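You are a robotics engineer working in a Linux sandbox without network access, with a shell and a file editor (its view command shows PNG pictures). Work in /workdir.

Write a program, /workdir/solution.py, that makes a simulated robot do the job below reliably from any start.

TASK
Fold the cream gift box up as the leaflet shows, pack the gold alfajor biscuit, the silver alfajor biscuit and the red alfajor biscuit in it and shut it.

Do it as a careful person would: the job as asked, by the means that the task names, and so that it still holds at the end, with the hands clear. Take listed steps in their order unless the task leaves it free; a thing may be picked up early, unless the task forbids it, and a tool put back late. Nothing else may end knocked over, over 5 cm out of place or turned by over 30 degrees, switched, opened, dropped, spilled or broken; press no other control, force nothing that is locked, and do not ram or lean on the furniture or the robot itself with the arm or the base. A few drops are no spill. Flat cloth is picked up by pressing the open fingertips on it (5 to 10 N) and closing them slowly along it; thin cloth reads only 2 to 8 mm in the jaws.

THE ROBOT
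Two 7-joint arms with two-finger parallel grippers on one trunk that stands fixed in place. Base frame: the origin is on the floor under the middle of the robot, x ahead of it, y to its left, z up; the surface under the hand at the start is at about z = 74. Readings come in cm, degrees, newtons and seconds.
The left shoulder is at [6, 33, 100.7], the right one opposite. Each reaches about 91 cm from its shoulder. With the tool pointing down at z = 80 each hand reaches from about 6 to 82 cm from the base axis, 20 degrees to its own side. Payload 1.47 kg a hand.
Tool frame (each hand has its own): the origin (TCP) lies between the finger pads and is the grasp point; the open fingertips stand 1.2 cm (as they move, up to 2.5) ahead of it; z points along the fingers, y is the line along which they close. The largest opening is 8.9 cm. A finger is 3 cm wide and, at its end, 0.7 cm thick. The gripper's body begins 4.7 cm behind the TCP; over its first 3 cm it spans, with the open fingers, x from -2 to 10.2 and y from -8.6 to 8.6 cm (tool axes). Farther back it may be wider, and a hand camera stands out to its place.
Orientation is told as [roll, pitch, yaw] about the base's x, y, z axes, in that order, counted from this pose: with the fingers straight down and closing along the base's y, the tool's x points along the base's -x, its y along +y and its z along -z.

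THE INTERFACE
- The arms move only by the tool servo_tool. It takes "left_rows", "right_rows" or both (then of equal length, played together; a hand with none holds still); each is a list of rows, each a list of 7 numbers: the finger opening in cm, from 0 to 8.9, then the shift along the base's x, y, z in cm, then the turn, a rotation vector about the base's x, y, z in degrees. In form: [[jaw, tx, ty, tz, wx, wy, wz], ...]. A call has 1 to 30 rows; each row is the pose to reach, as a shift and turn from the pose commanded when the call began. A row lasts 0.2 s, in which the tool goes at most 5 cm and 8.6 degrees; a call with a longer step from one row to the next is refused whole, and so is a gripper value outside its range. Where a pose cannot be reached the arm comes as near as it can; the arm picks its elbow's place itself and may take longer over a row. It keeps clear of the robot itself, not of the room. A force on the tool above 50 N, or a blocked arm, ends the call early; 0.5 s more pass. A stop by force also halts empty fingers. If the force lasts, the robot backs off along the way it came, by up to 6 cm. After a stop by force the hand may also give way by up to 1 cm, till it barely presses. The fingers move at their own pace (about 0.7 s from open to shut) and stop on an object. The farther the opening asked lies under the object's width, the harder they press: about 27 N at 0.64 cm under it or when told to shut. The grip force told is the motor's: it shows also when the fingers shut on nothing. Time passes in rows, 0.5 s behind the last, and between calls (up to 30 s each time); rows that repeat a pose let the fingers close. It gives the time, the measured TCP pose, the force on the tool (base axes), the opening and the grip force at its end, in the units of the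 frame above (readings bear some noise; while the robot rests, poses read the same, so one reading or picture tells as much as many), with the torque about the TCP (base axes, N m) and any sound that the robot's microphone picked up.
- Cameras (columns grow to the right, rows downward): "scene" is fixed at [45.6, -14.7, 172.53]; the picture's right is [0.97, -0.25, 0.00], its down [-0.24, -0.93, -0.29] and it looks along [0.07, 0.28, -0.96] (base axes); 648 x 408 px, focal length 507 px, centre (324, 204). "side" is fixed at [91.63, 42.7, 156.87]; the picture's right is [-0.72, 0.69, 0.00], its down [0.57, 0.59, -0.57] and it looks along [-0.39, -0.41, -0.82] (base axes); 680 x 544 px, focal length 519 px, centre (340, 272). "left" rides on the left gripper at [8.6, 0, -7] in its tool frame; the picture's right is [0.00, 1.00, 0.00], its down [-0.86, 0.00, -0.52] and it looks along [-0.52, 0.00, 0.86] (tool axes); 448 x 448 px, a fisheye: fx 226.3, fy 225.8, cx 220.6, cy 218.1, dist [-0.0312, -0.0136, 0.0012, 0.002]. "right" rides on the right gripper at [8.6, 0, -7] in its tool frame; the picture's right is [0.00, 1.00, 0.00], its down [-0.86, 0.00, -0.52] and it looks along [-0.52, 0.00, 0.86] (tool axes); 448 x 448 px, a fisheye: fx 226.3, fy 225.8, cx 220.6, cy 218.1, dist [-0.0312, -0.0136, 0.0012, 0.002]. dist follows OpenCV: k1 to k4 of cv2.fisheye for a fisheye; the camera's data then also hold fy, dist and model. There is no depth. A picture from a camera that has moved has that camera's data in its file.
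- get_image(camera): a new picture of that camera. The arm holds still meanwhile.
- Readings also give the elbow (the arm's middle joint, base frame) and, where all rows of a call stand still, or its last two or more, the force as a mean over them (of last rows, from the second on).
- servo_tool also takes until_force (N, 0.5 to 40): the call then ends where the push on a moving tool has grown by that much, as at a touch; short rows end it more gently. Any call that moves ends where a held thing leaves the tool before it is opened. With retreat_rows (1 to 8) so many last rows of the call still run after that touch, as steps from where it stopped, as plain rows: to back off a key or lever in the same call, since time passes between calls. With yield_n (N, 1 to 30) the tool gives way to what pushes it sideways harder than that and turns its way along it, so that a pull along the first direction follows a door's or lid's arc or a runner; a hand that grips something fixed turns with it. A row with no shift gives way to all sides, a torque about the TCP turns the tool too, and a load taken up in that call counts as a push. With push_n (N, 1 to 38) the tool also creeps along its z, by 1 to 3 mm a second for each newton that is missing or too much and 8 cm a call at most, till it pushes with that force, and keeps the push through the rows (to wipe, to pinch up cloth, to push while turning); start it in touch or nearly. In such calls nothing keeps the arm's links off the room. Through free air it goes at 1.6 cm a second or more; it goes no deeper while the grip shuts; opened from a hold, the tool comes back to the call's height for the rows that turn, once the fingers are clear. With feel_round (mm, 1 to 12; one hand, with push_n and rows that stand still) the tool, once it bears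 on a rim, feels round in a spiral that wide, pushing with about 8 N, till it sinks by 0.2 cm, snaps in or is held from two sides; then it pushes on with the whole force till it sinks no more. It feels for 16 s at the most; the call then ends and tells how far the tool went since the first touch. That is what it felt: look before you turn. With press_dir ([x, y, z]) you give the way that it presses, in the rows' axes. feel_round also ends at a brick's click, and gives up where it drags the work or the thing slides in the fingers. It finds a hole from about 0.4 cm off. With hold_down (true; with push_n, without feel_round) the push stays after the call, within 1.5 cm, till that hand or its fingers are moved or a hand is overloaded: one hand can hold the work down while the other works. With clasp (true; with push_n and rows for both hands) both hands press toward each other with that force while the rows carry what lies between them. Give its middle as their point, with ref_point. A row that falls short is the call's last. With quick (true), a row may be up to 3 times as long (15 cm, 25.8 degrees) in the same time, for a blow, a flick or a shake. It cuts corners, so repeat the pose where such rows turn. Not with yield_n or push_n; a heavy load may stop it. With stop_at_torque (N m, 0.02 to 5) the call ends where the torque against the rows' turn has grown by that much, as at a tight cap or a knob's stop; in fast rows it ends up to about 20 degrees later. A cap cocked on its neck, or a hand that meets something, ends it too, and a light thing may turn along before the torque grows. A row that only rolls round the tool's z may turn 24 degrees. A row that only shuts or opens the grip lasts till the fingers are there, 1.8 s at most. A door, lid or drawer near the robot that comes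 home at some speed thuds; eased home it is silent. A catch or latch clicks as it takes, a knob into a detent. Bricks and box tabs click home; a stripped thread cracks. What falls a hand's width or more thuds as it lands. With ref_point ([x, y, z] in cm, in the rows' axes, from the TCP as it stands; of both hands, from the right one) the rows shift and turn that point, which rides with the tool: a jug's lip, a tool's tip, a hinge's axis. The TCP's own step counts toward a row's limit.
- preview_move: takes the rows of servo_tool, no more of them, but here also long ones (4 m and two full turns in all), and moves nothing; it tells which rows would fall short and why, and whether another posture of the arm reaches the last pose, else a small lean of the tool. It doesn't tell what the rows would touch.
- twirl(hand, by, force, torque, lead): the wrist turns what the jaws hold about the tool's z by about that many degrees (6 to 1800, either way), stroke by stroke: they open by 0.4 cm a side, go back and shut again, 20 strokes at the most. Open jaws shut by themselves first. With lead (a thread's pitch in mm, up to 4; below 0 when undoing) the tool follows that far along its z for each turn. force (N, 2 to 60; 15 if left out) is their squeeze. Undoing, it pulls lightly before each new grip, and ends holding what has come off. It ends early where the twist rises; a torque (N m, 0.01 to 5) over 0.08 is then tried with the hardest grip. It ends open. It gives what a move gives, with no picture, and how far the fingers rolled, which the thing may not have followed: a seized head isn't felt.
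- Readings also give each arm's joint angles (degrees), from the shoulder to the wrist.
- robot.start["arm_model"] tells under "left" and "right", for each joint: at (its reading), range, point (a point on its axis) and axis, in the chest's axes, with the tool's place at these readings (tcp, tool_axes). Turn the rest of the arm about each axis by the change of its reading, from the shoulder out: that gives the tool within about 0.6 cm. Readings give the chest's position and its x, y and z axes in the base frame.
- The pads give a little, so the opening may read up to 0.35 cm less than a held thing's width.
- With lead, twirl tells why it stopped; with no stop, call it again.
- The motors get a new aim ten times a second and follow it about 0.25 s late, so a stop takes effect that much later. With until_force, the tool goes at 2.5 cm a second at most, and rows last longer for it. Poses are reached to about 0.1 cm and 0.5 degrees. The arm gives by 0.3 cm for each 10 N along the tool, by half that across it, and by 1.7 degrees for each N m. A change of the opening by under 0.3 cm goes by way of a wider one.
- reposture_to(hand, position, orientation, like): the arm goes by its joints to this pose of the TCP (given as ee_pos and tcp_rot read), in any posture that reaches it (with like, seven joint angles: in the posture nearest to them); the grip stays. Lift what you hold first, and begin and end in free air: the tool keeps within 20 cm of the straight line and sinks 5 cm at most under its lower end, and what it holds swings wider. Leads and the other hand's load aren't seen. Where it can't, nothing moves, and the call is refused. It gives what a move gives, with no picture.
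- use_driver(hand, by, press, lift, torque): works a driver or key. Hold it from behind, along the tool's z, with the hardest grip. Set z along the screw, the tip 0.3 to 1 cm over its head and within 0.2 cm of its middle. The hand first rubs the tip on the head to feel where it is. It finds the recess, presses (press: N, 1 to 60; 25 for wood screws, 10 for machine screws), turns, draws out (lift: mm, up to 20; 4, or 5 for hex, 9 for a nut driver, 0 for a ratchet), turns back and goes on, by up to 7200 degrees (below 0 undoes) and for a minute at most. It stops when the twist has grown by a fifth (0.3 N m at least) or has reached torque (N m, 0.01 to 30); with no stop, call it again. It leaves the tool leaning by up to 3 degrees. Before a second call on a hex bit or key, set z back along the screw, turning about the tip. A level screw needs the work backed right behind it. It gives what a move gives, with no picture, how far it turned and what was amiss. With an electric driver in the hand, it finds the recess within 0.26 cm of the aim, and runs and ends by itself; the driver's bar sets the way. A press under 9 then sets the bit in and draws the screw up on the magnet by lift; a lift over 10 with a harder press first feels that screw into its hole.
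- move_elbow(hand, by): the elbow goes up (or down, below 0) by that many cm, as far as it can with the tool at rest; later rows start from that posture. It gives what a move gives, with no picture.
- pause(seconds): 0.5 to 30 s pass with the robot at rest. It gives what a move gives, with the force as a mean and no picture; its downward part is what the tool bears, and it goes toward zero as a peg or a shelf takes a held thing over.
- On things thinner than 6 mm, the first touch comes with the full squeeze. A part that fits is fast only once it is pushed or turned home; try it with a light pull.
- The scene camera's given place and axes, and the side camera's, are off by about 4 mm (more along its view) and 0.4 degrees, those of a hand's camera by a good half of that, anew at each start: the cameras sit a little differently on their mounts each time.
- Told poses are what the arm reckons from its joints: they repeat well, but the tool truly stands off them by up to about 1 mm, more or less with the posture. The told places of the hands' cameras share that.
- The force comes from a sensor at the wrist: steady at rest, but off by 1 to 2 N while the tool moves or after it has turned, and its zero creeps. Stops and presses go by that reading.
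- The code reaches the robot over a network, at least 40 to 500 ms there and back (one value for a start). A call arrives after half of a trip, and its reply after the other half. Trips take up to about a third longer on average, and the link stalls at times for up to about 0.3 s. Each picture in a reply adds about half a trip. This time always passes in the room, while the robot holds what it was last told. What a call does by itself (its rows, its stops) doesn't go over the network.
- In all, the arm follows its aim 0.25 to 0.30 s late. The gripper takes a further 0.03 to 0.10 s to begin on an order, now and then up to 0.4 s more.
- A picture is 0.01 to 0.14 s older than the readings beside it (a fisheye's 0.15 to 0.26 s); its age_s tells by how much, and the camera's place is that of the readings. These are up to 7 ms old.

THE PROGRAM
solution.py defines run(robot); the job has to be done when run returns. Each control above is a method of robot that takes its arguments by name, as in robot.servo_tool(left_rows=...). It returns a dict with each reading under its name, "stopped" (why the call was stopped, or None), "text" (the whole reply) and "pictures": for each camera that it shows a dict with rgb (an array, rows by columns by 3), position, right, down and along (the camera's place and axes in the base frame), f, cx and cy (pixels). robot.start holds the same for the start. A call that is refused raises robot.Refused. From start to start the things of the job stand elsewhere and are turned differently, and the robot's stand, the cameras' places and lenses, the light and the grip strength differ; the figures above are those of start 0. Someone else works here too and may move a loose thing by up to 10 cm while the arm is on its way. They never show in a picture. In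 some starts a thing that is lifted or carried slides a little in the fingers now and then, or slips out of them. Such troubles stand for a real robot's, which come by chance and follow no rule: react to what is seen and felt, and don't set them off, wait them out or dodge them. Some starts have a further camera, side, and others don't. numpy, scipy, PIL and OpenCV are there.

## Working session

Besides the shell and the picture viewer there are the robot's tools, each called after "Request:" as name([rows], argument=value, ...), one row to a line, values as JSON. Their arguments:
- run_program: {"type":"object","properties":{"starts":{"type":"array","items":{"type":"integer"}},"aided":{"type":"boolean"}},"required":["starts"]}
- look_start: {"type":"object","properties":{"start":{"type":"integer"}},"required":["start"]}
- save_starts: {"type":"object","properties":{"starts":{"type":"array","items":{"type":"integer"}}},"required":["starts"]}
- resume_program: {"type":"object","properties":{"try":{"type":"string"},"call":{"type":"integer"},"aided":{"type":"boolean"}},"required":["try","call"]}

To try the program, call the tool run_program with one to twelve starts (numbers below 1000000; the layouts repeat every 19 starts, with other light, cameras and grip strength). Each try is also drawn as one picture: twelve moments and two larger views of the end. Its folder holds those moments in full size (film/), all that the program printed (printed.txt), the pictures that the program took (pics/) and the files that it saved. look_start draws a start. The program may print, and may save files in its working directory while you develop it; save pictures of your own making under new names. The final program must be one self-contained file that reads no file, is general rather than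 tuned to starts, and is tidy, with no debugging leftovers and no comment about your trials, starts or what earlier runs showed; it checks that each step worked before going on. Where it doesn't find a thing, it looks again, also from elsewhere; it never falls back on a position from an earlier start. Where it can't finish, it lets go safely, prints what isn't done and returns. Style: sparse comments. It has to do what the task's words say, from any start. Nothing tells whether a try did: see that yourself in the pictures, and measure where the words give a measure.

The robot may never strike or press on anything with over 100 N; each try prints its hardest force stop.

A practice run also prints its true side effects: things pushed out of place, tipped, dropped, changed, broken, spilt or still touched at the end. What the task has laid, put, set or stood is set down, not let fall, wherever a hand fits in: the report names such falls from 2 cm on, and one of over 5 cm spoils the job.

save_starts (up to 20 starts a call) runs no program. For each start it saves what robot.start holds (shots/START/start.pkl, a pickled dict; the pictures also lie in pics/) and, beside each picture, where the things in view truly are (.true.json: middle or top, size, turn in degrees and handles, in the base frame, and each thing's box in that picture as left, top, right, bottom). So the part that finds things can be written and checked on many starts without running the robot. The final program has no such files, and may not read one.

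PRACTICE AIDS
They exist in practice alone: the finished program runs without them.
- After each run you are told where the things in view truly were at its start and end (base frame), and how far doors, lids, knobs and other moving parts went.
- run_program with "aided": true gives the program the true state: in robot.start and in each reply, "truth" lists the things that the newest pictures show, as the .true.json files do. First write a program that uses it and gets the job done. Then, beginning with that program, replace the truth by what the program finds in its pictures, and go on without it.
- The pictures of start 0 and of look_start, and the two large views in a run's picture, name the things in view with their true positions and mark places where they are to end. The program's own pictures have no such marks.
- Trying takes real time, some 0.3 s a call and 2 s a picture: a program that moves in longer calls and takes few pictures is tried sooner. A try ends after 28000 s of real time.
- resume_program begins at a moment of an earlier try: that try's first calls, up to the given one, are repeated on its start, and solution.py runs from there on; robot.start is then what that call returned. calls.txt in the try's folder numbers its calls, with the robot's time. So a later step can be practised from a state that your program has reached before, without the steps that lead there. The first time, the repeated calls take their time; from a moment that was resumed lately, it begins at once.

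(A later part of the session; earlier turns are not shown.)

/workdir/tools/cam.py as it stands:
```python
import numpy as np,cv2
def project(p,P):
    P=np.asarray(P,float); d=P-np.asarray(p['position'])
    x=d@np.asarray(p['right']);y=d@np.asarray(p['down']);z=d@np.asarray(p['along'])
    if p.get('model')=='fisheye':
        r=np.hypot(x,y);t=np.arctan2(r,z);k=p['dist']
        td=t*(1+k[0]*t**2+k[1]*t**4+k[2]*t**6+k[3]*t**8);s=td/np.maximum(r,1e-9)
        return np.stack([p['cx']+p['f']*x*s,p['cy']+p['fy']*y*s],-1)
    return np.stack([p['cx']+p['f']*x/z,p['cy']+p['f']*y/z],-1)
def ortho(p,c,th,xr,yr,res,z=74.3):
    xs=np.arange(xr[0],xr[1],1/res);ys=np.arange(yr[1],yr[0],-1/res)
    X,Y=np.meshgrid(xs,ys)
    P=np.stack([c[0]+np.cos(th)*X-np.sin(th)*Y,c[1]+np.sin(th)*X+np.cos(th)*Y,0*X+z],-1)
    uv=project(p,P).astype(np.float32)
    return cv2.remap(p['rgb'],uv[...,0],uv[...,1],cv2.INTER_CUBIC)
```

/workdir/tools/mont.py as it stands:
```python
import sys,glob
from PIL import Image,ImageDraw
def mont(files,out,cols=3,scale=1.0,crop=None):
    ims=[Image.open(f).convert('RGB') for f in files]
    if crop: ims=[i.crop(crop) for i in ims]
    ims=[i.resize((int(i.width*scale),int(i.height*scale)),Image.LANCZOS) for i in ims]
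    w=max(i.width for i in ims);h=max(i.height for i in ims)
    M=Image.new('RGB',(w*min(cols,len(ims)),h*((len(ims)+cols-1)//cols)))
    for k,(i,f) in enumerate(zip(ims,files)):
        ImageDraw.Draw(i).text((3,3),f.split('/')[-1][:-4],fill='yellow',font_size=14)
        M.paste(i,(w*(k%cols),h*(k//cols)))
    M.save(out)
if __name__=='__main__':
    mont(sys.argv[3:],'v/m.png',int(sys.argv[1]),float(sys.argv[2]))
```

Request:
run_program(starts=[0,1], aided=true)

```text
start 0: the program ran to its end; ended at 50 s after 21 calls; force stops 0; side effects: gift is still touched; gift left side is still touched; picture: runs/008_start0/film.png
truly, at the start (base frame, cm): cream gift box middle [57.4, 5.3, 74.1], turned -94.0 degrees; alfajor biscuit middle [76.2, 24.5, 74.9], turned 19.0 degrees; cream gift box inside top [57.5, 5.3, 74.3], turned -94.0 degrees; alfajor biscuit middle [53.8, -16.1, 74.9], turned -102.0 degrees; alfajor biscuit middle [45.9, 28.4, 74.9], turned 66.0 degrees; cream gift box right front ear middle [48.4, -6.3, 74.1], turned to -0.0 degrees (shut 90.0, open 0.0); cream gift box left front ear middle [50.3, 18.2, 74.1], turned to -0.0 degrees (shut 90.0, open 0.0); cream gift box right side middle [56.4, -7.0, 74.1], turned to 0.0 degrees (shut 90.0, open 0.0); cream gift box left side middle [58.3, 17.6, 74.1], turned to 0.0 degrees (shut 90.0, open 0.0); cream gift box wall top middle [47.1, 6.1, 74.1], turned to -0.0 degrees (shut 90.0, open 0.0); cream gift box inner wall middle [44.7, 6.3, 74.1], turned to -0.0 degrees (shut 90.0, open 0.0); cream gift box front wall middle [49.6, 5.9, 74.1], turned to -0.0 degrees (shut 90.0, open 0.0); cream gift box right back ear middle [64.1, -7.5, 74.1], turned to 0.0 degrees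 (shut 90.0, open 0.0); cream gift box left back ear middle [66.1, 17.0, 74.1], turned to 0.0 degrees (shut 90.0, open 0.0); cream gift box back wall middle [65.2, 4.7, 74.1], turned to -0.0 degrees (shut 90.0, open 0.0); cream gift box right lid wing middle [71.8, -7.1, 74.1], turned to 0.0 degrees (shut 90.0, open 0.0)
truly, at the end (base frame, cm): cream gift box middle [57.7, 5.4, 74.1], turned -94.0 degrees; alfajor biscuit middle [76.2, 24.5, 74.9], turned 19.0 degrees; cream gift box inside top [57.9, 5.4, 74.3], turned -94.0 degrees; alfajor biscuit middle [53.8, -16.1, 74.9], turned -102.0 degrees; alfajor biscuit middle [45.9, 28.4, 74.9], turned 66.0 degrees; cream gift box left side middle [58.5, 15.5, 76.3], turned to 91.9 degrees (shut 90.0, open 0.0); cream gift box back wall middle [65.5, 4.8, 74.1], turned to 0.1 degrees (shut 90.0, open 0.0); cream gift box front wall middle [49.9, 6.0, 74.1], turned to 0.0 degrees (shut 90.0, open 0.0); cream gift box left front ear middle [50.5, 16.3, 76.3], turned to -4.1 degrees (shut 90.0, open 0.0); cream gift box left back ear middle [66.3, 15.0, 76.3], turned to -4.1 degrees (shut 90.0, open 0.0); cream gift box wall top middle [47.4, 6.2, 74.2], turned to -0.0 degrees (shut 90.0, open 0.0); cream gift box right side middle [56.8, -6.9, 74.2], turned to 0.1 degrees (shut 90.0, open 0.0); cream gift box inner wall middle [45.0, 6.4, 74.2], turned to -0.0 degrees (shut 90.0, open 0.0); cream gift box right back ear middle [64.5, -7.4, 74.2], turned to 0.1 degrees (shut 90.0, open 0.0); cream gift box right front ear middle [48.8, -6.2, 74.2], turned to -0.0 degrees (shut 90.0, open 0.0); cream gift box lid middle [72.8, 4.2, 74.2], turned to -0.1 degrees (shut 90.0, open 0.0)
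truly, parts that move: cream gift box right front ear turns from 90 (shut) to 0 (open) degrees: -0 at the start, -0 to -0 on the way, -0 at the end; cream gift box left front ear turns from 90 (shut) to 0 (open) degrees: -0 at the start, -10.6 to -0 on the way, -4.1 at the end; cream gift box right side turns from 90 (shut) to 0 (open) degrees: 0 at the start, 0 to 0.1 on the way, 0.1 at the end; cream gift box left side turns from 90 (shut) to 0 (open) degrees: 0 at the start, 0 to 140.6 on the way, 91.9 at the end; cream gift box wall top turns from 90 (shut) to 0 (open) degrees: -0 at the start, -0 to -0 on the way, -0 at the end; cream gift box inner wall turns from 90 (shut) to 0 (open) degrees: -0 at the start, -0 to -0 on the way, -0 at the end; cream gift box front wall turns from 90 (shut) to 0 (open) degrees: -0 at the start, -0 to -0 on the way, 0 at the end; cream gift box right back ear turns from 90 (shut) to 0 (open) degrees: 0 at the start, 0 to 0.1 on the way, 0.1 at the end

start 1: the program ran to its end; ended at 67 s after 29 calls; force stops 0; side effects: gift is still touched; gift left side is still touched; picture: runs/008_start1/film.png
truly, at the start (base frame, cm): cream gift box middle [54.9, 6.3, 74.1], turned -85.0 degrees; alfajor biscuit middle [46.9, 32.6, 74.9], turned 12.0 degrees; cream gift box inside top [55.1, 6.3, 74.3], turned -85.0 degrees; alfajor biscuit middle [65.0, -20.3, 74.9], turned 164.0 degrees; alfajor biscuit middle [77.6, 38.7, 74.9], turned -9.0 degrees; cream gift box right front ear middle [48.0, -6.6, 74.1], turned to -0.0 degrees (shut 90.0, open 0.0); cream gift box right side middle [56.0, -6.0, 74.1], turned to 0.0 degrees (shut 90.0, open 0.0); cream gift box wall top middle [44.7, 5.4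, 74.1], turned to -0.0 degrees (shut 90.0, open 0.0); cream gift box inner wall middle [42.2, 5.2, 74.1], turned to -0.0 degrees (shut 90.0, open 0.0); cream gift box front wall middle [47.1, 5.6, 74.1], turned to -0.0 degrees (shut 90.0, open 0.0); cream gift box right back ear middle [63.7, -5.3, 74.1], turned to 0.0 degrees (shut 90.0, open 0.0); cream gift box left front ear middle [45.9, 17.9, 74.1], turned to -0.0 degrees (shut 90.0, open 0.0); cream gift box left side middle [53.9, 18.6, 74.1], turned to 0.0 degrees (shut 90.0, open 0.0); cream gift box left back ear middle [61.6, 19.2, 74.1], turned to 0.0 degrees (shut 90.0, open 0.0); cream gift box back wall middle [62.7, 7.0, 74.1], turned to -0.0 degrees (shut 90.0, open 0.0); cream gift box right lid wing middle [71.2, -3.6, 74.1], turned to 0.0 degrees (shut 90.0, open 0.0)
truly, at the end (base frame, cm): cream gift box middle [55.2, 6.5, 74.1], turned -85.0 degrees; alfajor biscuit middle [46.9, 32.6, 74.9], turned 12.0 degrees; cream gift box inside top [55.4, 6.5, 74.3], turned -85.0 degrees; alfajor biscuit middle [65.0, -20.3, 74.9], turned 164.0 degrees; alfajor biscuit middle [77.6, 38.7, 74.9], turned -9.0 degrees; cream gift box left side middle [54.4, 16.6, 76.3], turned to 90.2 degrees (shut 90.0, open 0.0); cream gift box back wall middle [63.0, 7.2, 74.1], turned to 0.1 degrees (shut 90.0, open 0.0); cream gift box front wall middle [47.4, 5.8, 74.1], turned to 0.0 degrees (shut 90.0, open 0.0); cream gift box left front ear middle [46.4, 16.2, 76.3], turned to -6.5 degrees (shut 90.0, open 0.0); cream gift box left back ear middle [62.1, 17.5, 76.3], turned to -6.5 degrees (shut 90.0, open 0.0); cream gift box wall top middle [45.0, 5.6, 74.2], turned to -0.0 degrees (shut 90.0, open 0.0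); cream gift box right side middle [56.3, -5.8, 74.2], turned to 0.1 degrees (shut 90.0, open 0.0); cream gift box inner wall middle [42.5, 5.4, 74.2], turned to -0.0 degrees (shut 90.0, open 0.0); cream gift box right back ear middle [64.0, -5.1, 74.2], turned to 0.1 degrees (shut 90.0, open 0.0); cream gift box right front ear middle [48.3, -6.5, 74.2], turned to -0.0 degrees (shut 90.0, open 0.0); cream gift box lid middle [70.3, 7.8, 74.2], turned to -0.0 degrees (shut 90.0, open 0.0)
truly, parts that move: cream gift box right front ear turns from 90 (shut) to 0 (open) degrees: -0 at the start, -0 to -0 on the way, -0 at the end; cream gift box right side turns from 90 (shut) to 0 (open) degrees: 0 at the start, 0 to 0.1 on the way, 0.1 at the end; cream gift box wall top turns from 90 (shut) to 0 (open) degrees: -0 at the start, -0 to -0 on the way, -0 at the end; cream gift box inner wall turns from 90 (shut) to 0 (open) degrees: -0 at the start, -0 to -0 on the way, -0 at the end; cream gift box front wall turns from 90 (shut) to 0 (open) degrees: -0 at the start, -0 to -0 on the way, 0 at the end; cream gift box right back ear turns from 90 (shut) to 0 (open) degrees: 0 at the start, 0 to 0.1 on the way, 0.1 at the end; cream gift box left front ear turns from 90 (shut) to 0 (open) degrees: -0 at the start, -18.9 to -0 on the way, -6.5 at the end; cream gift box left side turns from 90 (shut) to 0 (open) degrees: 0 at the start, 0 to 142.8 on the way, 90.2 at the end
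```

```bash
cd /workdir; for d in runs/008*; do echo $d; cut -c1-220 $d/log.txt; done
```

```text
runs/008_start0
down       t=6 l tip[-0.03 15.4   0.14] w4.07 F[-0.51  1.36  3.8 ] r tip[0.24 0.17 0.33] w0.00 F[-5.86 -4.48 17.4 ] box[0.18 0.22 0.1 ] 1/0
in         t=8 l tip[ 0.02 14.64  0.13] w4.29 F[-2.43 11.64  6.4 ] box[0.18 0.22 0.1 ] 1/0
arc        t=10 l tip[ 0.03 14.22  1.76] w4.25 F[ 0.03 11.04  0.9 ] box[0.19 0.12 0.1 ] 1/0 LS=22
off        t=12 l tip[-0.02 15.25  1.89] w4.05 F[-0.11  0.09  0.2 ] r tip[0.32 0.12 0.33] w0.00 F[-4.64 -4.78 17.3 ] box[0.29 0.12 0.1 ] 1/0 LS=6
under      t=16 l tip[ 0.04 14.52  0.25] w4.11 F[-0.48  4.78  4.5 ] r tip[0.34 0.14 0.33] w0.00 F[-4.29 -4.15 16.6 ] box[0.29 0.12 0.1 ] 1/0 LS=6
arc        t=20 l tip[-0.05 11.58  3.58] w4.11 F[0.12 3.52 0.2 ] r tip[0.35 0.14 0.33] w0.00 F[-4.18 -4.24 16.7 ] box[0.29 0.12 0.1 ] 1/0 LS=72
off        t=22 l tip[-0.02 14.76  2.67] w4.05 F[-0.31  0.18  0.  ] box[0.29 0.12 0.1 ] 1/0 LS=35
push 90    t=28 l tip[-0.03 11.12  3.54] w0.00 F[ 0.98  2.89 -0.6 ] r tip[0.37 0.16 0.32] w0.00 F[-3.89 -4.02 16.6 ] box[0.29 0.12 0.1 ] 1/0 LS=88
off        t=30 l tip[ 0.04 14.3   1.78] w0.00 F[-1.24  5.52  4.7 ] box[0.29 0.12 0.1 ] 1/0 LS=36
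push 110   t=33 l tip[-0.03  9.86  3.34] w0.00 F[0.25 3.13 0.3 ] r tip[0.38 0.16 0.32] w0.00 F[-3.6 -3.9 16.5] box[0.29 0.12 0.1 ] 1/0 LS=109
off        t=35 l tip[-0.02 13.3   2.75] w0.00 F[-2.05  3.15  4.6 ] box[0.29 0.12 0.1 ] 1/0 LS=56
push 130   t=38 l tip[-0.03  8.68  2.85] w0.00 F[-0.27  3.39  0.7 ] r tip[0.38 0.17 0.32] w0.00 F[-3.43 -3.58 16.4 ] box[0.29 0.12 0.1 ] 1/0 LS=129
off        t=40 l tip[-0.07 12.15  3.29] w0.00 F[0.26 0.52 1.1 ] box[0.29 0.12 0.1 ] 1/0 LS=73
push 150   t=43 l tip[-0.01  8.1   2.29] w0.00 F[-4.74  7.95  8.9 ] r tip[0.39 0.17 0.32] w0.00 F[-3.04 -3.45 16.  ] box[0.29 0.12 0.1 ] 1/0 LS=141 LFE=-11 LBE=-11
off        t=45 l tip[-0.09 10.93  3.51] w0.00 F[-0.23  0.38 -0.1 ] box[0.29 0.12 0.1 ] 1/0 LS=92 LFE=-4 LBE=-4
later      t=45 box[0.29 0.12 0.1 ] 1/0 LS=92 LFE=-4 LBE=-4
runs/008_start1
down       t=5 l tip[ 0.   15.3   0.05] w3.99 F[-1.27  0.41  2.6 ] r tip[0.24 0.12 0.33] w0.00 F[-4.78 -4.31 19.4 ] box[0.22 0.18 0.1 ] 0/0
in         t=7 l tip[ 0.05 14.56  0.04] w4.17 F[-0.28  9.76  2.9 ] box[0.22 0.18 0.1 ] 0/0
arc        t=9 l tip[ 0.05 14.11  1.8 ] w4.17 F[0.9  9.46 0.4 ] box[0.22 0.18 0.1 ] 0/0 LS=25
off        t=10 l tip[-0.05 15.18  1.83] w3.95 F[-0.3   0.03  0.3 ] r tip[0.26 0.12 0.33] w0.00 F[-4.47 -4.24 19.2 ] box[0.32 0.17 0.1 ] 0/0 LS=6
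under      t=13 l tip[-0.04 14.45  0.18] w4.03 F[-0.79  3.78  3.1 ] r tip[0.27 0.13 0.34] w0.00 F[-4.05 -3.97 19.  ] box[0.32 0.17 0.1 ] 0/0 LS=6
arc        t=16 l tip[-0.03 11.5   3.65] w4.03 F[-0.21  3.43  0.6 ] r tip[0.28 0.13 0.34] w0.00 F[-3.92 -3.68 19.  ] box[0.32 0.17 0.1 ] 0/0 LS=73
off        t=18 l tip[-0.04 14.73  2.74] w3.95 F[-0.03 -0.4   0.  ] box[0.32 0.17 0.1 ] 0/0 LS=35
push 90    t=23 l tip[ 0.01 11.1   3.58] w0.00 F[0.44 2.87 0.1 ] r tip[0.3  0.15 0.34] w0.00 F[-3.91 -3.58 18.7 ] box[0.32 0.17 0.1 ] 0/0 LS=88
wait       t=29 l tip[ 0.01 11.05  3.58] w0.00 F[0.88 2.13 0.1 ] box[0.32 0.17 0.1 ] 0/0 LS=89
off        t=31 l tip[-0.03 14.26  1.77] w0.00 F[-1.15  4.21  4.4 ] box[0.32 0.17 0.1 ] 0/0 LS=38
push 110   t=34 l tip[-0.09  9.75  3.36] w0.00 F[-0.16  2.82 -0.1 ] r tip[0.34 0.15 0.34] w0.00 F[-3.3  -3.44 18.5 ] box[0.32 0.17 0.1 ] 0/0 LS=109
wait       t=40 l tip[-0.08  9.72  3.35] w0.00 F[ 0.22  2.59 -0.2 ] box[0.32 0.17 0.1 ] 0/0 LS=110
off        t=42 l tip[ 0.01 13.28  2.65] w0.00 F[0.96 0.62 2.  ] box[0.32 0.17 0.1 ] 0/0 LS=58
push 130   t=44 l tip[-0.05  8.62  2.79] w0.00 F[0.48 2.07 1.2 ] r tip[0.35 0.14 0.34] w0.00 F[-2.88 -3.17 18.2 ] box[0.32 0.17 0.1 ] 0/0 LS=129
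wait       t=50 l tip[-0.05  8.63  2.8 ] w0.00 F[0.89 1.03 1.9 ] box[0.32 0.17 0.1 ] 0/0 LS=129
off        t=52 l tip[-0.02 12.2   3.28] w0.00 F[ 0.07 -0.31  0.  ] box[0.32 0.17 0.1 ] 0/0 LS=75
push 150   t=55 l tip[-0.01  8.04  2.26] w0.00 F[-3.3  6.1  8.3] r tip[0.36 0.15 0.34] w0.00 F[-2.44 -2.71 17.8 ] box[0.32 0.17 0.1 ] 0/0 LS=140 LFE=-9 LBE=-9
wait       t=61 l tip[0.02 7.95 2.16] w0.00 F[-1.62  4.65  5.7 ] box[0.32 0.17 0.1 ] 0/0 LS=143 LFE=-19 LBE=-19
off        t=63 l tip[-0.07 10.95  3.5 ] w0.00 F[ 0.09 -0.11  0.1 ] box[0.32 0.17 0.1 ] 0/0 LS=91 LFE=-6 LBE=-6
later      t=63 box[0.32 0.17 0.1 ] 0/0 LS=90 LFE=-6 LBE=-6
```

```bash
cd /workdir
mkdir -p src; cat > src/a_motion.py <<'E'
"""Folds the gift box as its leaflet shows, packs the three alfajores and shuts it."""
import re

import cv2
import numpy as np
from scipy import ndimage, optimize
from scipy.spatial.transform import Rotation

HANDS = ("left", "right")
SIGN = {"left": 1, "right": -1}
OTHER = {"left": "right", "right": "left"}
TABLE = 74.0
CARD = 0.3
FINGER = 0.7
OPEN = 8.9
STIFFNESS = 11.0  # N for each cm that a hand is sent into an obstacle
UP = np.array([0.0, 0.0, 1.0])
POSTURE = [60, -25, -40, 120, -18, 78, 30]


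class Failed(Exception):
    pass


def vec(*values):
    return np.array(values, float)


def sin(a):
    return np.sin(np.radians(a))


def cos(a):
    return np.cos(np.radians(a))


def wrap(a, period=360.0):
    return (a + period / 2) % period - period / 2


def heading(a):
    return vec(cos(a), sin(a), 0)


def bearing(v):
    return np.degrees(np.arctan2(v[1], v[0]))


def turn(axis, angle):
    return Rotation.from_rotvec(np.asarray(axis, float) * angle, degrees=True).as_matrix()


def turn_between(a, b):
    return Rotation.from_matrix(b @ a.T).as_rotvec(degrees=True)


def finger_length(jaw):
    """How far the fingertips stand ahead of the TCP; they swing on 5.5 cm links."""
    return np.sqrt(5.5 ** 2 - (jaw / 2 - 0.9) ** 2) - 2.95


class Pose:
    def __init__(self, pos, rot, jaw):
        self.pos, self.rot, self.jaw = np.array(pos, float), rot, float(np.clip(jaw, 0, OPEN))

    @classmethod
    def at_tip(cls, tip, rot, jaw):
        return cls(tip + rot @ UP * finger_length(jaw), rot, jaw)

    @property
    def tip(self):
        return self.pos - self.rot @ UP * finger_length(self.jaw)

    def moved(self, by):
        return Pose(self.pos + by, self.rot, self.jaw)

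    def with_jaw(self, jaw):
        return Pose(self.pos, self.rot, jaw)

    def at_height(self, height):
        return self.moved(UP * (TABLE + height - self.tip[2]))

    def toward(self, goal, t):
        rot = turn(turn_between(self.rot, goal.rot), t) @ self.rot
        return Pose(self.pos + (goal.pos - self.pos) * t, rot, self.jaw + (goal.jaw - self.jaw) * t)


class Arms:
    """Absolute paths for the two hands on top of the robot's relative rows."""

    def __init__(self, robot):
        self.robot = robot
        self.reading = robot.pause(seconds=0.5)
        self.aim = {h: self.pose(h) for h in HANDS}
        self.zero = {h: np.zeros(3) for h in HANDS}
        self.heard = ""

    def pose(self, hand):
        r = self.reading
        rot = Rotation.from_euler("xyz", r[hand + "_tcp_rot"], degrees=True).as_matrix()
        return Pose(r[hand + "_ee_pos"], rot, r[hand + "_gripper_width"])

    def force(self, hand):
        return np.array(self.reading[hand + "_wrist_force"]) - self.zero[hand]

    def tare(self, *hands):
        for h in hands:
            self.zero[h] = np.array(self.reading[h + "_wrist_force"])

    def rows(self, hand, poses):
        start = self.aim[hand]
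        return [[p.jaw, *(p.pos - start.pos).tolist(), *turn_between(start.rot, p.rot).tolist()] for p in poses]

    def subdivide(self, paths, step):
        dense, last = {h: [] for h in paths}, dict(self.aim)
        for i in range(max(map(len, paths.values()))):
            goal = {h: path[min(i, len(path) - 1)] for h, path in paths.items()}
            need = max(max(np.linalg.norm(g.pos - last[h].pos) / step,
                           np.linalg.norm(turn_between(last[h].rot, g.rot)) / 8.2) for h, g in goal.items())
            n = max(1, int(np.ceil(need - 1e-6)))
            for h, g in goal.items():
                dense[h] += [last[h].toward(g, (j + 1) / n) for j in range(n)]
            last = goal
        return dense

    def move(self, paths, step=4.0, stop_on_loss=False, **options):
        """Plays a pose or a list of poses for each hand; returns why it ended early, if it did."""
        paths = {h: [p] if isinstance(p, Pose) else list(p) for h, p in paths.items()}
        while all(paths.values()):
            dense = self.subdivide(paths, step)
            rows = {h + "_rows": self.rows(h, d[:30]) for h, d in dense.items()}
            self.reading = reply = self.robot.servo_tool(**rows, **options)
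            self.heard += " ".join(line for line in reply["text"].splitlines() if "sound" in line or "heard" in line)
            why, done = reply["stopped"], 30
            if why:
                row = re.search(r"stopped in row (\d+)", reply["text"])
                done = int(row.group(1)) if row else 30
            short = [h for h in dense if h + " hand out of reach" in reply["text"]]
            for h, d in dense.items():
                goal = d[:done][-1]
                self.aim[h] = self.pose(h).with_jaw(goal.jaw) if why or h in short else goal
            if short:
                return "out of reach"
            if why and (stop_on_loss or "left the tool" not in reply["text"]):
                return why
            paths = {h: d[min(done, len(d) - 1) if why else done:] for h, d in dense.items()}
        return None

    def go(self, paths, step=4.0):
        why = self.move(paths, step)
        if why:
            raise Failed("a move ended early (%s)" % why)

    def travel(self, goals, height):
        """Up to a clear height, across, and down to each hand's goal."""
        paths = {}
        for h, goal in goals.items():
            start = self.aim[h]
            rise = start.at_height(max(height, start.tip[2] - TABLE))
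            over = goal.at_height(max(height, goal.tip[2] - TABLE))
            paths[h] = [rise, rise, over, over, goal]
        self.go(paths)

    def reposture(self, hand, pose):
        angles = Rotation.from_matrix(pose.rot).as_euler("xyz", degrees=True)
        self.reading = self.robot.reposture_to(hand=hand, position=pose.pos.tolist(),
                                               orientation=angles.tolist(), like=POSTURE)
        self.aim[hand] = self.pose(hand).with_jaw(self.aim[hand].jaw)

    def press(self, hand, direction, newtons, limit):
        """Advances along direction until the hand pushes that hard; False if it met nothing."""
        start = self.aim[hand].pos
        for _ in range(6):
            force = self.force(hand)
            missing = newtons + force @ direction
            if abs(missing) < max(1.2, 0.15 * newtons):
                return True
            room = limit - (self.aim[hand].pos - start) @ direction
            if room < 0.01 and missing > 0:
                break
            self.go({hand: self.aim[hand].moved(direction * min(missing / STIFFNESS, room))}, 0.5)
        return -self.force(hand) @ direction > 0.6 * newtons
E
cat > src/d_fold.py <<'E'


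class Crease:
    """A level fold line: u runs outward from it along the table and z up from the table."""

    def __init__(self, origin, outward):
        self.origin, self.out = origin, heading(outward)
        self.along = np.cross(UP, self.out)
        self.yaw = 180 + wrap(outward - 90, 180)
        self.hand = "left" if self.out[1] > 0 else "right"

    def point(self, u, z, along=0.0):
        return self.origin + self.out * u + UP * z + self.along * along

    def pose(self, u, z, lean, jaw, edge=0.0, along=0.0):
        """The hand leans outward; the point of its tips that lies edge cm outward of their middle is at u, z."""
        tilt = turn(self.along, lean)
        return Pose.at_tip(self.point(u, z, along) - tilt @ self.out * edge, tilt @ turn(UP, self.yaw), jaw)

    def pad(self, u, z, lean, jaw=3.0):
        return self.pose(u, z, lean, jaw, jaw / 2)

    def pad_at(self, pose):
        across = pose.rot[:, 1] * np.sign(pose.rot[:, 1] @ self.out)
        d = pose.tip + across * pose.jaw / 2 - self.origin
        return vec(d @ self.out, d[2])


def outer_face(radius, angle):
    """u, z of a point on the outside of a panel that stands at angle."""
    return vec(radius * cos(angle) + CARD / 2 * sin(angle), CARD / 2 + radius * sin(angle) - CARD / 2 * cos(angle))


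class Folder:
    def __init__(self, arms, eyes):
        self.arms, self.eyes, self.box = arms, eyes, eyes.box

    def crease(self, x, y, outward):
        return Crease(self.box.point(x, y), self.box.angle + outward)

    def bear_down(self, hand, newtons):
        arms = self.arms
        arms.tare(hand)
        # A loaded arm creeps away from its shoulder, so the push is aimed a little toward it.
        inward = vec(6, 33 * SIGN[hand], 0) - arms.aim[hand].pos * vec(1, 1, 0)
        down = -UP + 0.2 * inward / np.linalg.norm(inward)
        touch = arms.aim[hand].at_height(0.5)
        arms.go({hand: [touch, touch.moved(down * newtons / STIFFNESS)]}, 0.5)
        if not arms.press(hand, -UP, newtons, 1.5):
            raise Failed("found nothing to hold down")

    def pry(self, crease, length, squeeze, angle):
        """Lifts a flat panel by friction on its edge, so that it keeps a set and a finger fits under it."""
        arms, hand = self.arms, crease.hand
        arms.tare(hand)
        arms.go({hand: crease.pad(length + 1.0, -0.15, 7)}, 0.4)
        if not arms.press(hand, -UP, 3.5, 0.8):
            return False
        arms.go({hand: arms.aim[hand].moved(-crease.out * (0.9 + squeeze / STIFFNESS))}, 0.4)
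        if not arms.press(hand, -crease.out, squeeze, 1.2):
            return False
        u, z = crease.pad_at(arms.pose(hand))
        crease.origin = crease.point(u - length, 0)
        radius = crease.pad_at(arms.aim[hand])[0]
        arms.go({hand: [crease.pad(radius * cos(a), z + radius * sin(a), 7) for a in np.linspace(0, angle, 8)]}, 0.6)
        held = arms.force(hand) @ crease.out > 0.3 * squeeze
        u, z = crease.pad_at(arms.pose(hand))
        arms.go({hand: [crease.pad(u, z, 7), crease.pad(length + 1.0, z + 0.3, 7)]}, 0.6)
        return held

    def sweep(self, crease, length, peak, start=10):
        arms, hand = self.arms, crease.hand
        arms.go({hand: [crease.pad(length + 1.0, 0.9, 20), crease.pad(length + 0.8, 0.15, 20)]}, 0.8)
        path = [crease.pad(length - 0.3, 0.15, 20)]
        for a in np.arange(start, peak + 1, 10):
            lean = np.interp(a, [70, 140], [20, 28])
            bite = np.interp(a, [40, 90], [0.5, 0.9])
            if a < 70:
                u, z = outer_face(length, a) - bite * vec(sin(lean), cos(lean)) - vec(0.25, 0)
            else:
                u, z = outer_face(length - bite, a + 3)
            path.append(crease.pad(u, z, lean))
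        arms.go({hand: path}, 0.7)
        self.mark('peak')
        back = [crease.pad(*outer_face(length - 0.6, a), 25) for a in np.linspace(peak, 70, 5)]
        arms.go({hand: back + [back[-1].at_height(6.5)]}, 1.5)

    def hold(self, crease, u, newtons, ready, lean=24):
        holder = OTHER[crease.hand]
        self.arms.travel({holder: crease.pose(u, 1.2, -lean, 0), crease.hand: ready}, 7)
        self.bear_down(holder, newtons)

    def side(self, sign):
        crease = self.crease(0, 10.15 * sign, 90 * sign)
        self.hold(crease, -10, 20, crease.pad(5.35, 1, 7))
        print(self.pry(crease, 4.35, 10, 36))
        self.sweep(crease, 4.35, 140)

    def ear(self, sign, end, peak=150):
        """Swings the ear at one end of a raised side into the box."""
        crease = self.crease(5.3 * end, 10.15 * sign, 90 * sign)
        away = heading(self.box.angle) * end

        def finger(a, gap=0.0, z=1.6):
            ear, normal = away * cos(a) - crease.out * sin(a), away * sin(a) + crease.out * cos(a)
            corner = away * 1.5 * np.clip(a / 30, 0, 1) + crease.out * FINGER * np.clip((90 - a) / 15, -1, 1)
            return Pose.at_tip(crease.point(0.2, z) + ear * 3.4 + normal * (0.15 + gap) + corner, turn(UP, crease.yaw), 0)

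        self.arms.travel({crease.hand: finger(0, 2.0)}, 6)
        self.arms.go({crease.hand: [finger(a) for a in np.arange(0, peak + 1, 15)]}, 1.2)
        self.mark('peak')
        self.arms.go({crease.hand: [finger(a) for a in (125, 100, 80)] + [finger(80, z=6)]}, 2)
E
cat > src/dev.py <<'E'

import pickle, builtins
np.set_printoptions(precision=2,suppress=True,linewidth=200)
def print(*a):
    open('log.txt','a').write(' '.join(map(str,a))+'\n')
class TrueBox:
    def point(s,x,y,z=0): return vec(s.x,s.y,TABLE)+turn(UP,s.angle)@vec(x,y,z)
class Spy:
    def __init__(s,robot):
        s._r=robot; s.start=robot.start; s.Refused=robot.Refused; s.seen={}; s.n=0; s._note(robot.start)
    def _note(s,r):
        s.seen={e['name'][15:] if e['name'].startswith('cream') else e['name']+str(i):e for i,e in enumerate(r.get('truth',[]))}
    def state(s):
        t=''
        if '' in s.seen:
            b=s.seen['']; t+=' box%s %.0f/%.0f'%(b['centre'],wrap(b['yaw']+90),b['tilt'])
        for n,e in sorted(s.seen.items()):
            if 'now' in e and abs(e['now'])>1.5: t+=' %s=%.0f'%(''.join(x[0] for x in n.split()).upper(),e['now'])
        return t
    def __getattr__(s,name):
        def call(**kw):
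            import sys
            r=getattr(s._r,name)(**kw); s._note(r); s.n+=1
            f=sys._getframe(1)
            while f.f_code.co_name in('move','go','travel') : f=f.f_back
            if 'left_ee_pos' in r:
                t='%d %.0fs %s'%(s.n,r['time_s'],f.f_code.co_name)
                for h in HANDS:
                    p=Pose(r[h+'_ee_pos'],Rotation.from_euler('xyz',r[h+'_tcp_rot'],degrees=True).as_matrix(),r[h+'_gripper_width'])
                    F=r[h+'_wrist_force']
                    if h+'_rows' in kw or kw.get('hand')==h: t+=' %s(%.1f %.1f %.2f w%.1f)'%(h[0].upper(),*(p.tip-UP*TABLE),p.jaw)
                    if np.linalg.norm(F)>1.2: t+=' F%s(%.0f %.0f %.0f)'%(h[0],*F)
                st=s.state(); old=getattr(s,'_st','').split() if '_st' in s.__dict__ else []
                box,_,rest=st.partition('/'); parts=[x for x in rest.split()[1:] if x not in old]
                if st[:st.find('/')+3]!=s.__dict__.get('_st','')[:st.find('/')+3]: t+=box+'/'+(rest.split() or [''])[0]
                s._st=st
                print(t,*parts)
                extra=[l[:170] for l in r['text'].split('\n') if not l.startswith(('left_','right_','time_s','chest')) and 'joints allow' not in l]
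                if extra: print('   !',extra)
            return r
        return call
class TrueEyes:
    def __init__(s,robot): s.robot=robot; s.box=TrueBox(); s.locate()
    def locate(s):
        seen=s.robot.seen; b=seen['']; s.box.x,s.box.y=b['centre'][:2]; s.box.angle=b['yaw']+90
def mark(self,tag,*cams):
    for c in cams: self.arms.robot.get_image(camera=c)
    r=self.arms.reading
    print('==',tag,self.arms.robot.state(), *([np.round(r[h+'_joint angles']).astype(int) for h in HANDS] if cams else []))
Folder.mark=mark
E
cat > build.sh <<'E'
#!/bin/bash
cd /workdir
if [ -n "$1" ]; then cat src/[a-z]_*.py src/dev.py $1 > solution.py; else cat src/[a-z]_*.py > solution.py; fi
python3 -m py_compile solution.py; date
E
chmod +x build.sh
cat > exp/e6.py <<'E'
def run(robot):
    robot=Spy(robot); arms=Arms(robot); eyes=TrueEyes(robot); f=Folder(arms,eyes); box=eyes.box
    for h in HANDS: arms.reposture(h,Pose(vec(48,24*SIGN[h],98),turn(UP,180),OPEN))
    p=Pose.at_tip(box.point(0,0,1),turn(UP,180+box.angle),OPEN)
    arms.travel({'left':p},7); f.bear_down('left',6)
    a=arms.aim['left']
    arms.go({'left':Pose(a.pos+vec(1,-2,0),turn(UP,20)@a.rot,OPEN)},1)
    arms.go({'left':Pose(a.pos+vec(1,-1,0),turn(UP,4)@a.rot,OPEN)},1)
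    arms.go({'left':[arms.aim['left'].at_height(7),Pose(vec(55,20,90),turn(UP,180),3)]})
    eyes.locate(); f.side(1)
    eyes.locate(); f.side(-1)
    eyes.locate(); f.ear(-1,-1); f.ear(-1,1)
    f.mark('ears','left')
    c=f.crease(0,10.15,90); f.hold(c,-11,12,c.pose(3,7,0,0))
    eyes.locate(); f.ear(1,-1,165); f.ear(1,1,165)
    arms.travel({h:Pose(vec(52,22*SIGN[h],98),turn(UP,180),OPEN) for h in HANDS},8)
    f.mark('end','left','side','scene')
E
./build.sh exp/e6.py
```

```text
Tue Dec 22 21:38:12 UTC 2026
```

Request:
run_program(starts=[0], aided=true)

```text
start 0: the program ran to its end; ended at 126 s after 49 calls; force stops 0; side effects: none; picture: runs/009_start0/film.png
truly, at the start (base frame, cm): cream gift box middle [57.4, 5.3, 74.1], turned -94.0 degrees; alfajor biscuit middle [76.2, 24.5, 74.9], turned 19.0 degrees; cream gift box inside top [57.5, 5.3, 74.3], turned -94.0 degrees; alfajor biscuit middle [53.8, -16.1, 74.9], turned -102.0 degrees; alfajor biscuit middle [45.9, 28.4, 74.9], turned 66.0 degrees; cream gift box right front ear middle [48.4, -6.3, 74.1], turned to -0.0 degrees (shut 90.0, open 0.0); cream gift box left front ear middle [50.3, 18.2, 74.1], turned to -0.0 degrees (shut 90.0, open 0.0); cream gift box right side middle [56.4, -7.0, 74.1], turned to 0.0 degrees (shut 90.0, open 0.0); cream gift box left side middle [58.3, 17.6, 74.1], turned to 0.0 degrees (shut 90.0, open 0.0); cream gift box wall top middle [47.1, 6.1, 74.1], turned to -0.0 degrees (shut 90.0, open 0.0); cream gift box inner wall middle [44.7, 6.3, 74.1], turned to -0.0 degrees (shut 90.0, open 0.0); cream gift box front wall middle [49.6, 5.9, 74.1], turned to -0.0 degrees (shut 90.0, open 0.0); cream gift box right back ear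 middle [64.1, -7.5, 74.1], turned to 0.0 degrees (shut 90.0, open 0.0); cream gift box left back ear middle [66.1, 17.0, 74.1], turned to 0.0 degrees (shut 90.0, open 0.0); cream gift box back wall middle [65.2, 4.7, 74.1], turned to -0.0 degrees (shut 90.0, open 0.0); cream gift box right lid wing middle [71.8, -7.1, 74.1], turned to 0.0 degrees (shut 90.0, open 0.0)
truly, at the end (base frame, cm): cream gift box middle [57.1, 4.0, 74.2], turned -93.0 degrees; alfajor biscuit middle [76.2, 24.5, 74.9], turned 19.0 degrees; cream gift box inside top [57.2, 4.0, 74.3], turned -93.0 degrees; alfajor biscuit middle [53.8, -16.1, 74.9], turned -102.0 degrees; alfajor biscuit middle [45.9, 28.4, 74.9], turned 66.0 degrees; cream gift box left front ear middle [51.7, 13.0, 77.3], turned to 80.7 degrees (shut 90.0, open 0.0); cream gift box left side middle [57.5, 15.1, 76.1], turned to 62.6 degrees (shut 90.0, open 0.0); cream gift box left back ear middle [63.1, 12.7, 77.2], turned to 82.3 degrees (shut 90.0, open 0.0); cream gift box right side middle [56.6, -6.9, 76.2], turned to 69.5 degrees (shut 90.0, open 0.0); cream gift box right front ear middle [50.7, -4.2, 77.1], turned to 75.6 degrees (shut 90.0, open 0.0); cream gift box right back ear middle [62.6, -4.9, 77.0], turned to 75.4 degrees (shut 90.0, open 0.0); cream gift box front wall middle [49.2, 4.3, 74.2], turned to 0.0 degrees (shut 90.0, open 0.0); cream gift box wall top middle [46.7, 4.5, 74.2], turned to -0.0 degrees (shut 90.0, open 0.0); cream gift box inner wall middle [44.3, 4.6, 74.2], turned to -0.0 degrees (shut 90.0, open 0.0); cream gift box left lid wing middle [72.9, 14.6, 74.2], turned to 0.0 degrees (shut 90.0, open 0.0); cream gift box back wall middle [64.9, 3.7, 74.2], turned to 0.0 degrees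 (shut 90.0, open 0.0)
truly, parts that move: cream gift box right front ear turns from 90 (shut) to 0 (open) degrees: -0 at the start, -2.2 to 146.3 on the way, 75.6 at the end; cream gift box left front ear turns from 90 (shut) to 0 (open) degrees: -0 at the start, -3.5 to 155.2 on the way, 80.7 at the end; cream gift box right side turns from 90 (shut) to 0 (open) degrees: 0 at the start, 0 to 135.6 on the way, 69.5 at the end; cream gift box left side turns from 90 (shut) to 0 (open) degrees: 0 at the start, 0 to 136.7 on the way, 62.6 at the end; cream gift box wall top turns from 90 (shut) to 0 (open) degrees: -0 at the start, -0 to -0 on the way, -0 at the end; cream gift box inner wall turns from 90 (shut) to 0 (open) degrees: -0 at the start, -0 to -0 on the way, -0 at the end; cream gift box front wall turns from 90 (shut) to 0 (open) degrees: -0 at the start, -0 to -0 on the way, 0 at the end; cream gift box right back ear turns from 90 (shut) to 0 (open) degrees: 0 at the start, -2.2 to 145.4 on the way, 75.4 at the end
```

```bash
cd /workdir; cat > tools/last.sh <<'E'
#!/bin/bash
cd /workdir; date; n=$(ls runs | sort | tail -1 | cut -c1-3)
for d in runs/${n}_*; do echo $d; cut -c1-230 $d/log.txt | tail -${1:-200}; done
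f=$(ls runs/${n}_*/pics/*.png | grep -v /000_ | tail -${2:-6}); [ -n "$f" ] && python3 tools/mont.py 3 ${3:-1} $f
E
chmod +x tools/last.sh; tools/last.sh
```

```text
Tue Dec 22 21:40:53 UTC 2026
runs/009_start0
1 1s __init__ box[57.4, 5.3, 74.1] -4/0
2 6s reposture L(48.0 24.0 22.70 w8.9) Fl(1 1 0)
3 10s reposture Fl(1 1 0) R(48.0 -23.9 22.75 w8.9) Fr(-1 -0 -0)
4 14s run L(57.4 5.3 1.05 w8.9) Fl(1 1 0) Fr(-1 0 -0)
5 16s bear_down L(57.4 5.3 0.23 w8.9) Fl(1 1 4) Fr(-1 0 -0)
6 17s press L(57.4 5.3 0.22 w8.9) Fl(-1 2 9) Fr(-1 0 -0)
7 18s press L(57.4 5.3 0.23 w8.9) Fl(1 1 4) Fr(-1 -0 -0)
8 20s press L(57.4 5.3 0.23 w8.9) Fl(-0 2 7) Fr(-1 0 -0)
9 21s run L(58.4 3.4 0.20 w8.9) Fl(0 3 8) Fr(-1 -0 -0) box[57.4, 3.7, 74.1] -1/0
10 23s run L(58.3 4.0 0.20 w8.9) Fl(2 -1 7) Fr(-1 -0 -0) box[57.3, 4.1, 74.1] -2/0
11 26s run L(55.0 19.9 13.49 w3.0) Fl(0 1 0) Fr(-1 -0 -0) box[57.2, 4.1, 74.1] -2/0
12 31s hold L(57.6 18.0 1.19 w3.0) R(57.3 4.2 1.22 w0.0) Fr(-1 0 -0)
13 33s bear_down Fl(1 1 0) R(57.3 4.2 0.29 w0.0) Fr(-7 -2 22)
14 35s pry L(57.6 18.0 0.19 w3.0) Fl(-0 1 3) Fr(-7 -2 22) box[57.3, 4.1, 74.1] -2/0
15 37s pry L(57.6 17.0 0.19 w3.1) Fl(1 10 3) Fr(-7 -3 22)
16 40s pry L(57.6 16.3 2.39 w3.1) Fl(1 9 1) Fr(-7 -3 22) box[57.3, 4.1, 74.1] -2/0 LS=31
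17 42s pry L(57.6 18.0 2.75 w3.0) Fr(-7 -3 22) LS=11
True
18 44s sweep L(57.6 17.9 0.72 w3.0) Fl(1 1 0) Fr(-7 -3 22)
19 50s sweep L(57.5 10.3 3.37 w3.0) Fl(-0 5 6) Fr(-6 -2 22) LBE=-4 LFE=-4 LS=137
== peak  box[57.3, 4.1, 74.1] -2/0 LBE=-4 LFE=-4 LS=137
20 52s sweep L(57.5 14.1 6.53 w3.0) Fr(-6 -2 22) LS=71
21 55s hold L(57.3 3.9 1.18 w0.0) Fl(1 1 0) R(56.9 -10.0 1.14 w3.0) Fr(-2 0 -0) box[57.1, 4.0, 74.1] -2/0
22 58s bear_down L(57.4 3.9 0.29 w0.0) Fl(-6 4 25) Fr(-2 0 -0) box[57.2, 4.0, 74.1] -2/0
23 59s press L(57.4 3.9 0.29 w0.0) Fl(-3 2 18) Fr(-2 -0 -0)
24 61s pry Fl(-3 2 18) R(56.9 -10.0 0.23 w3.0) Fr(-3 -0 3)
25 63s pry Fl(-2 2 18) R(57.0 -8.8 0.20 w3.2) Fr(-4 -9 6)
26 65s pry Fl(-2 3 18) R(57.0 -8.3 2.14 w3.2) Fr(-1 -9 0) RS=27
27 68s pry Fl(-2 3 18) R(56.8 -10.0 2.44 w3.0) Fr(-2 -0 -0) box[57.2, 4.1, 74.1] -2/0 RS=8
True
28 69s sweep Fl(-2 3 18) R(56.8 -9.8 0.69 w3.0) Fr(-2 0 -0)
29 75s sweep Fl(-2 3 18) R(57.2 -2.2 3.35 w3.0) Fr(-2 -3 4) RBE=-2 RFE=-2 RS=136
== peak  box[57.2, 4.1, 74.1] -2/0 LS=71 RBE=-2 RFE=-2 RS=136
30 77s sweep Fl(-2 2 18) R(56.9 -6.2 6.53 w3.0) Fr(-2 0 -1) RS=71
31 80s ear Fl(-2 2 18) R(48.1 -8.8 1.57 w0.0)
32 84s ear Fl(-2 2 18) R(53.0 -3.7 1.58 w0.0) Fr(-2 0 0) box[57.2, 4.0, 74.1] -2/0 RFE=146 RS=70
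== peak  box[57.2, 4.0, 74.1] -2/0 LS=71 RFE=146 RS=70
33 86s ear Fl(-2 2 18) R(49.4 -3.2 5.96 w0.0) Fr(-2 -0 -1) RFE=76 RS=69
34 89s ear Fl(-2 3 18) R(65.4 -9.4 1.67 w0.0) Fr(-1 -0 -0) box[57.3, 4.0, 74.1] -2/0
35 93s ear Fl(-1 2 18) R(60.8 -3.8 1.59 w0.0) RBE=145 RS=70
== peak  box[57.3, 4.0, 74.1] -2/0 LS=71 RBE=145 RFE=76 RS=70
36 95s ear Fl(-1 2 18) R(64.4 -3.7 6.06 w0.0) Fr(-1 -0 -1) RBE=76
== ears  box[57.3, 4.0, 74.1] -2/0 LS=71 RBE=76 RFE=76 RS=70 [ 41  37 -20 106  56  43 -21] [ 49  50 -34  75  29  63  14]
38 99s hold L(57.7 17.2 7.01 w0.0) Fl(1 1 0) R(57.2 3.3 1.23 w0.0) Fr(-2 0 -0) box[57.0, 4.1, 74.1] -2/0
39 101s bear_down Fl(1 1 0) R(57.2 3.2 0.32 w0.0) Fr(-5 -1 12) box[57.1, 4.1, 74.1] -2/0
40 104s ear L(48.8 17.6 1.59 w0.0) Fl(1 1 0) Fr(-4 -1 12)
41 108s ear L(53.9 12.8 1.66 w0.0) Fr(-4 -1 12) LFE=155 LS=62
== peak  box[57.1, 4.1, 74.1] -2/0 LFE=155 LS=62 RBE=76 RFE=76 RS=70
42 110s ear L(49.8 11.8 6.08 w0.0) Fl(1 1 0) Fr(-4 -1 12) LFE=81 LS=60
43 114s ear L(66.6 17.5 2.18 w0.0) Fl(2 7 8) Fr(-4 -1 12) LBE=-6 LS=51
44 117s ear L(60.9 12.6 1.65 w0.0) Fr(-4 -2 12) box[57.1, 4.0, 74.1] -3/0 LBE=158 LS=64
== peak  box[57.1, 4.0, 74.1] -3/0 LBE=158 LFE=81 LS=64 RBE=76 RFE=76 RS=70
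45 120s ear L(64.9 11.2 5.98 w0.0) Fr(-4 -1 11) LBE=82 LS=63
46 124s run L(52.0 22.0 22.68 w8.8) Fl(1 1 0) R(52.0 -22.1 22.69 w8.9) Fr(-1 0 -1) box[57.1, 4.0, 74.2] -3/0 RBE=75
== end  box[57.1, 4.0, 74.2] -3/0 LBE=82 LFE=81 LS=63 RBE=75 RFE=76 RS=70 [ 58   0 -45 115   0  65  13] [ 54   0 -40 115   0  65  13]
```

```bash
cd /workdir; python3 tools/mont.py 3 1 $(ls runs/009_start0/pics/*.png | grep -v /000_ | head -3)
```

```text
(no output)
```

View /workdir/v/m.png

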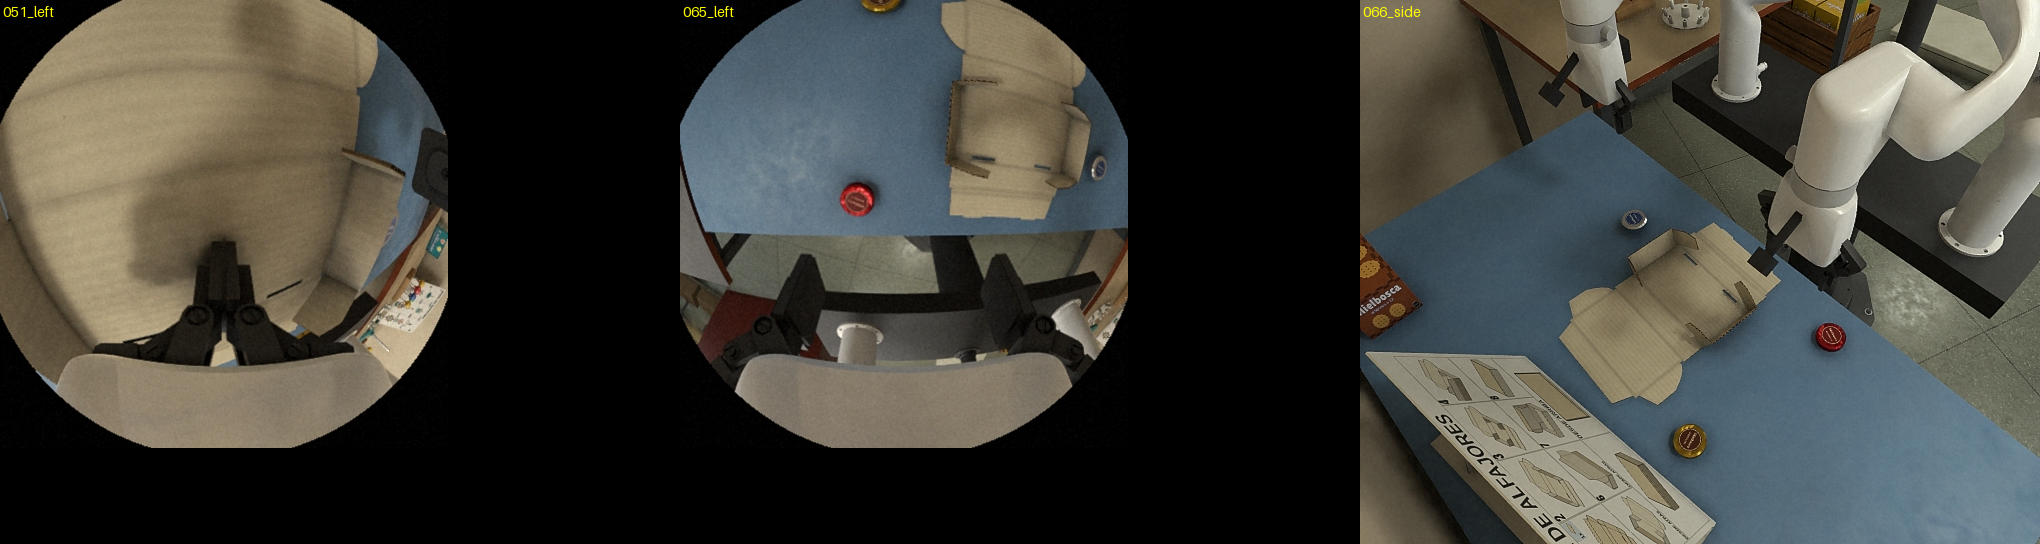

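```bash
cd /workdir
python3 -c "
import sys;sys.path.insert(0,'tools')
from cam import *
import pickle
from PIL import Image
ims=[]
for s in range(19):
    st=pickle.load(open('shots/%d/start.pkl'%s,'rb'))
    res=3
    a=[ortho(st['pictures'][c],(0,0),-np.pi/2,(-60,60),(25,115),res,74).astype(int) for c in ('scene','left','right')]
    sc=[(i[...,2]-i[...,0])>15 for i in a]
    im=a[0].copy()
    for i,m in zip(a[1:],sc[1:]): im[m&~sc[0]]=i[m&~sc[0]]
    im=np.ascontiguousarray(im.astype(np.uint8))
    for x in range(30,115,10):
        cv2.line(im,(0,(115-x)*res),(360,(115-x)*res),(255,255,0) if x in(50,80) else (120,120,0));cv2.putText(im,str(x),(0,(115-x)*res),0,.35,(255,255,0))
    cv2.line(im,(180,0),(180,300),(120,120,0));cv2.putText(im,str(s),(320,20),0,.6,(255,255,0))
    ims.append(im)
ims.append(0*im)
Image.fromarray(np.vstack([np.hstack(ims[i:i+5]) for i in range(0,20,5)])).save('v/m.png')
"
```

```text
(no output)
```

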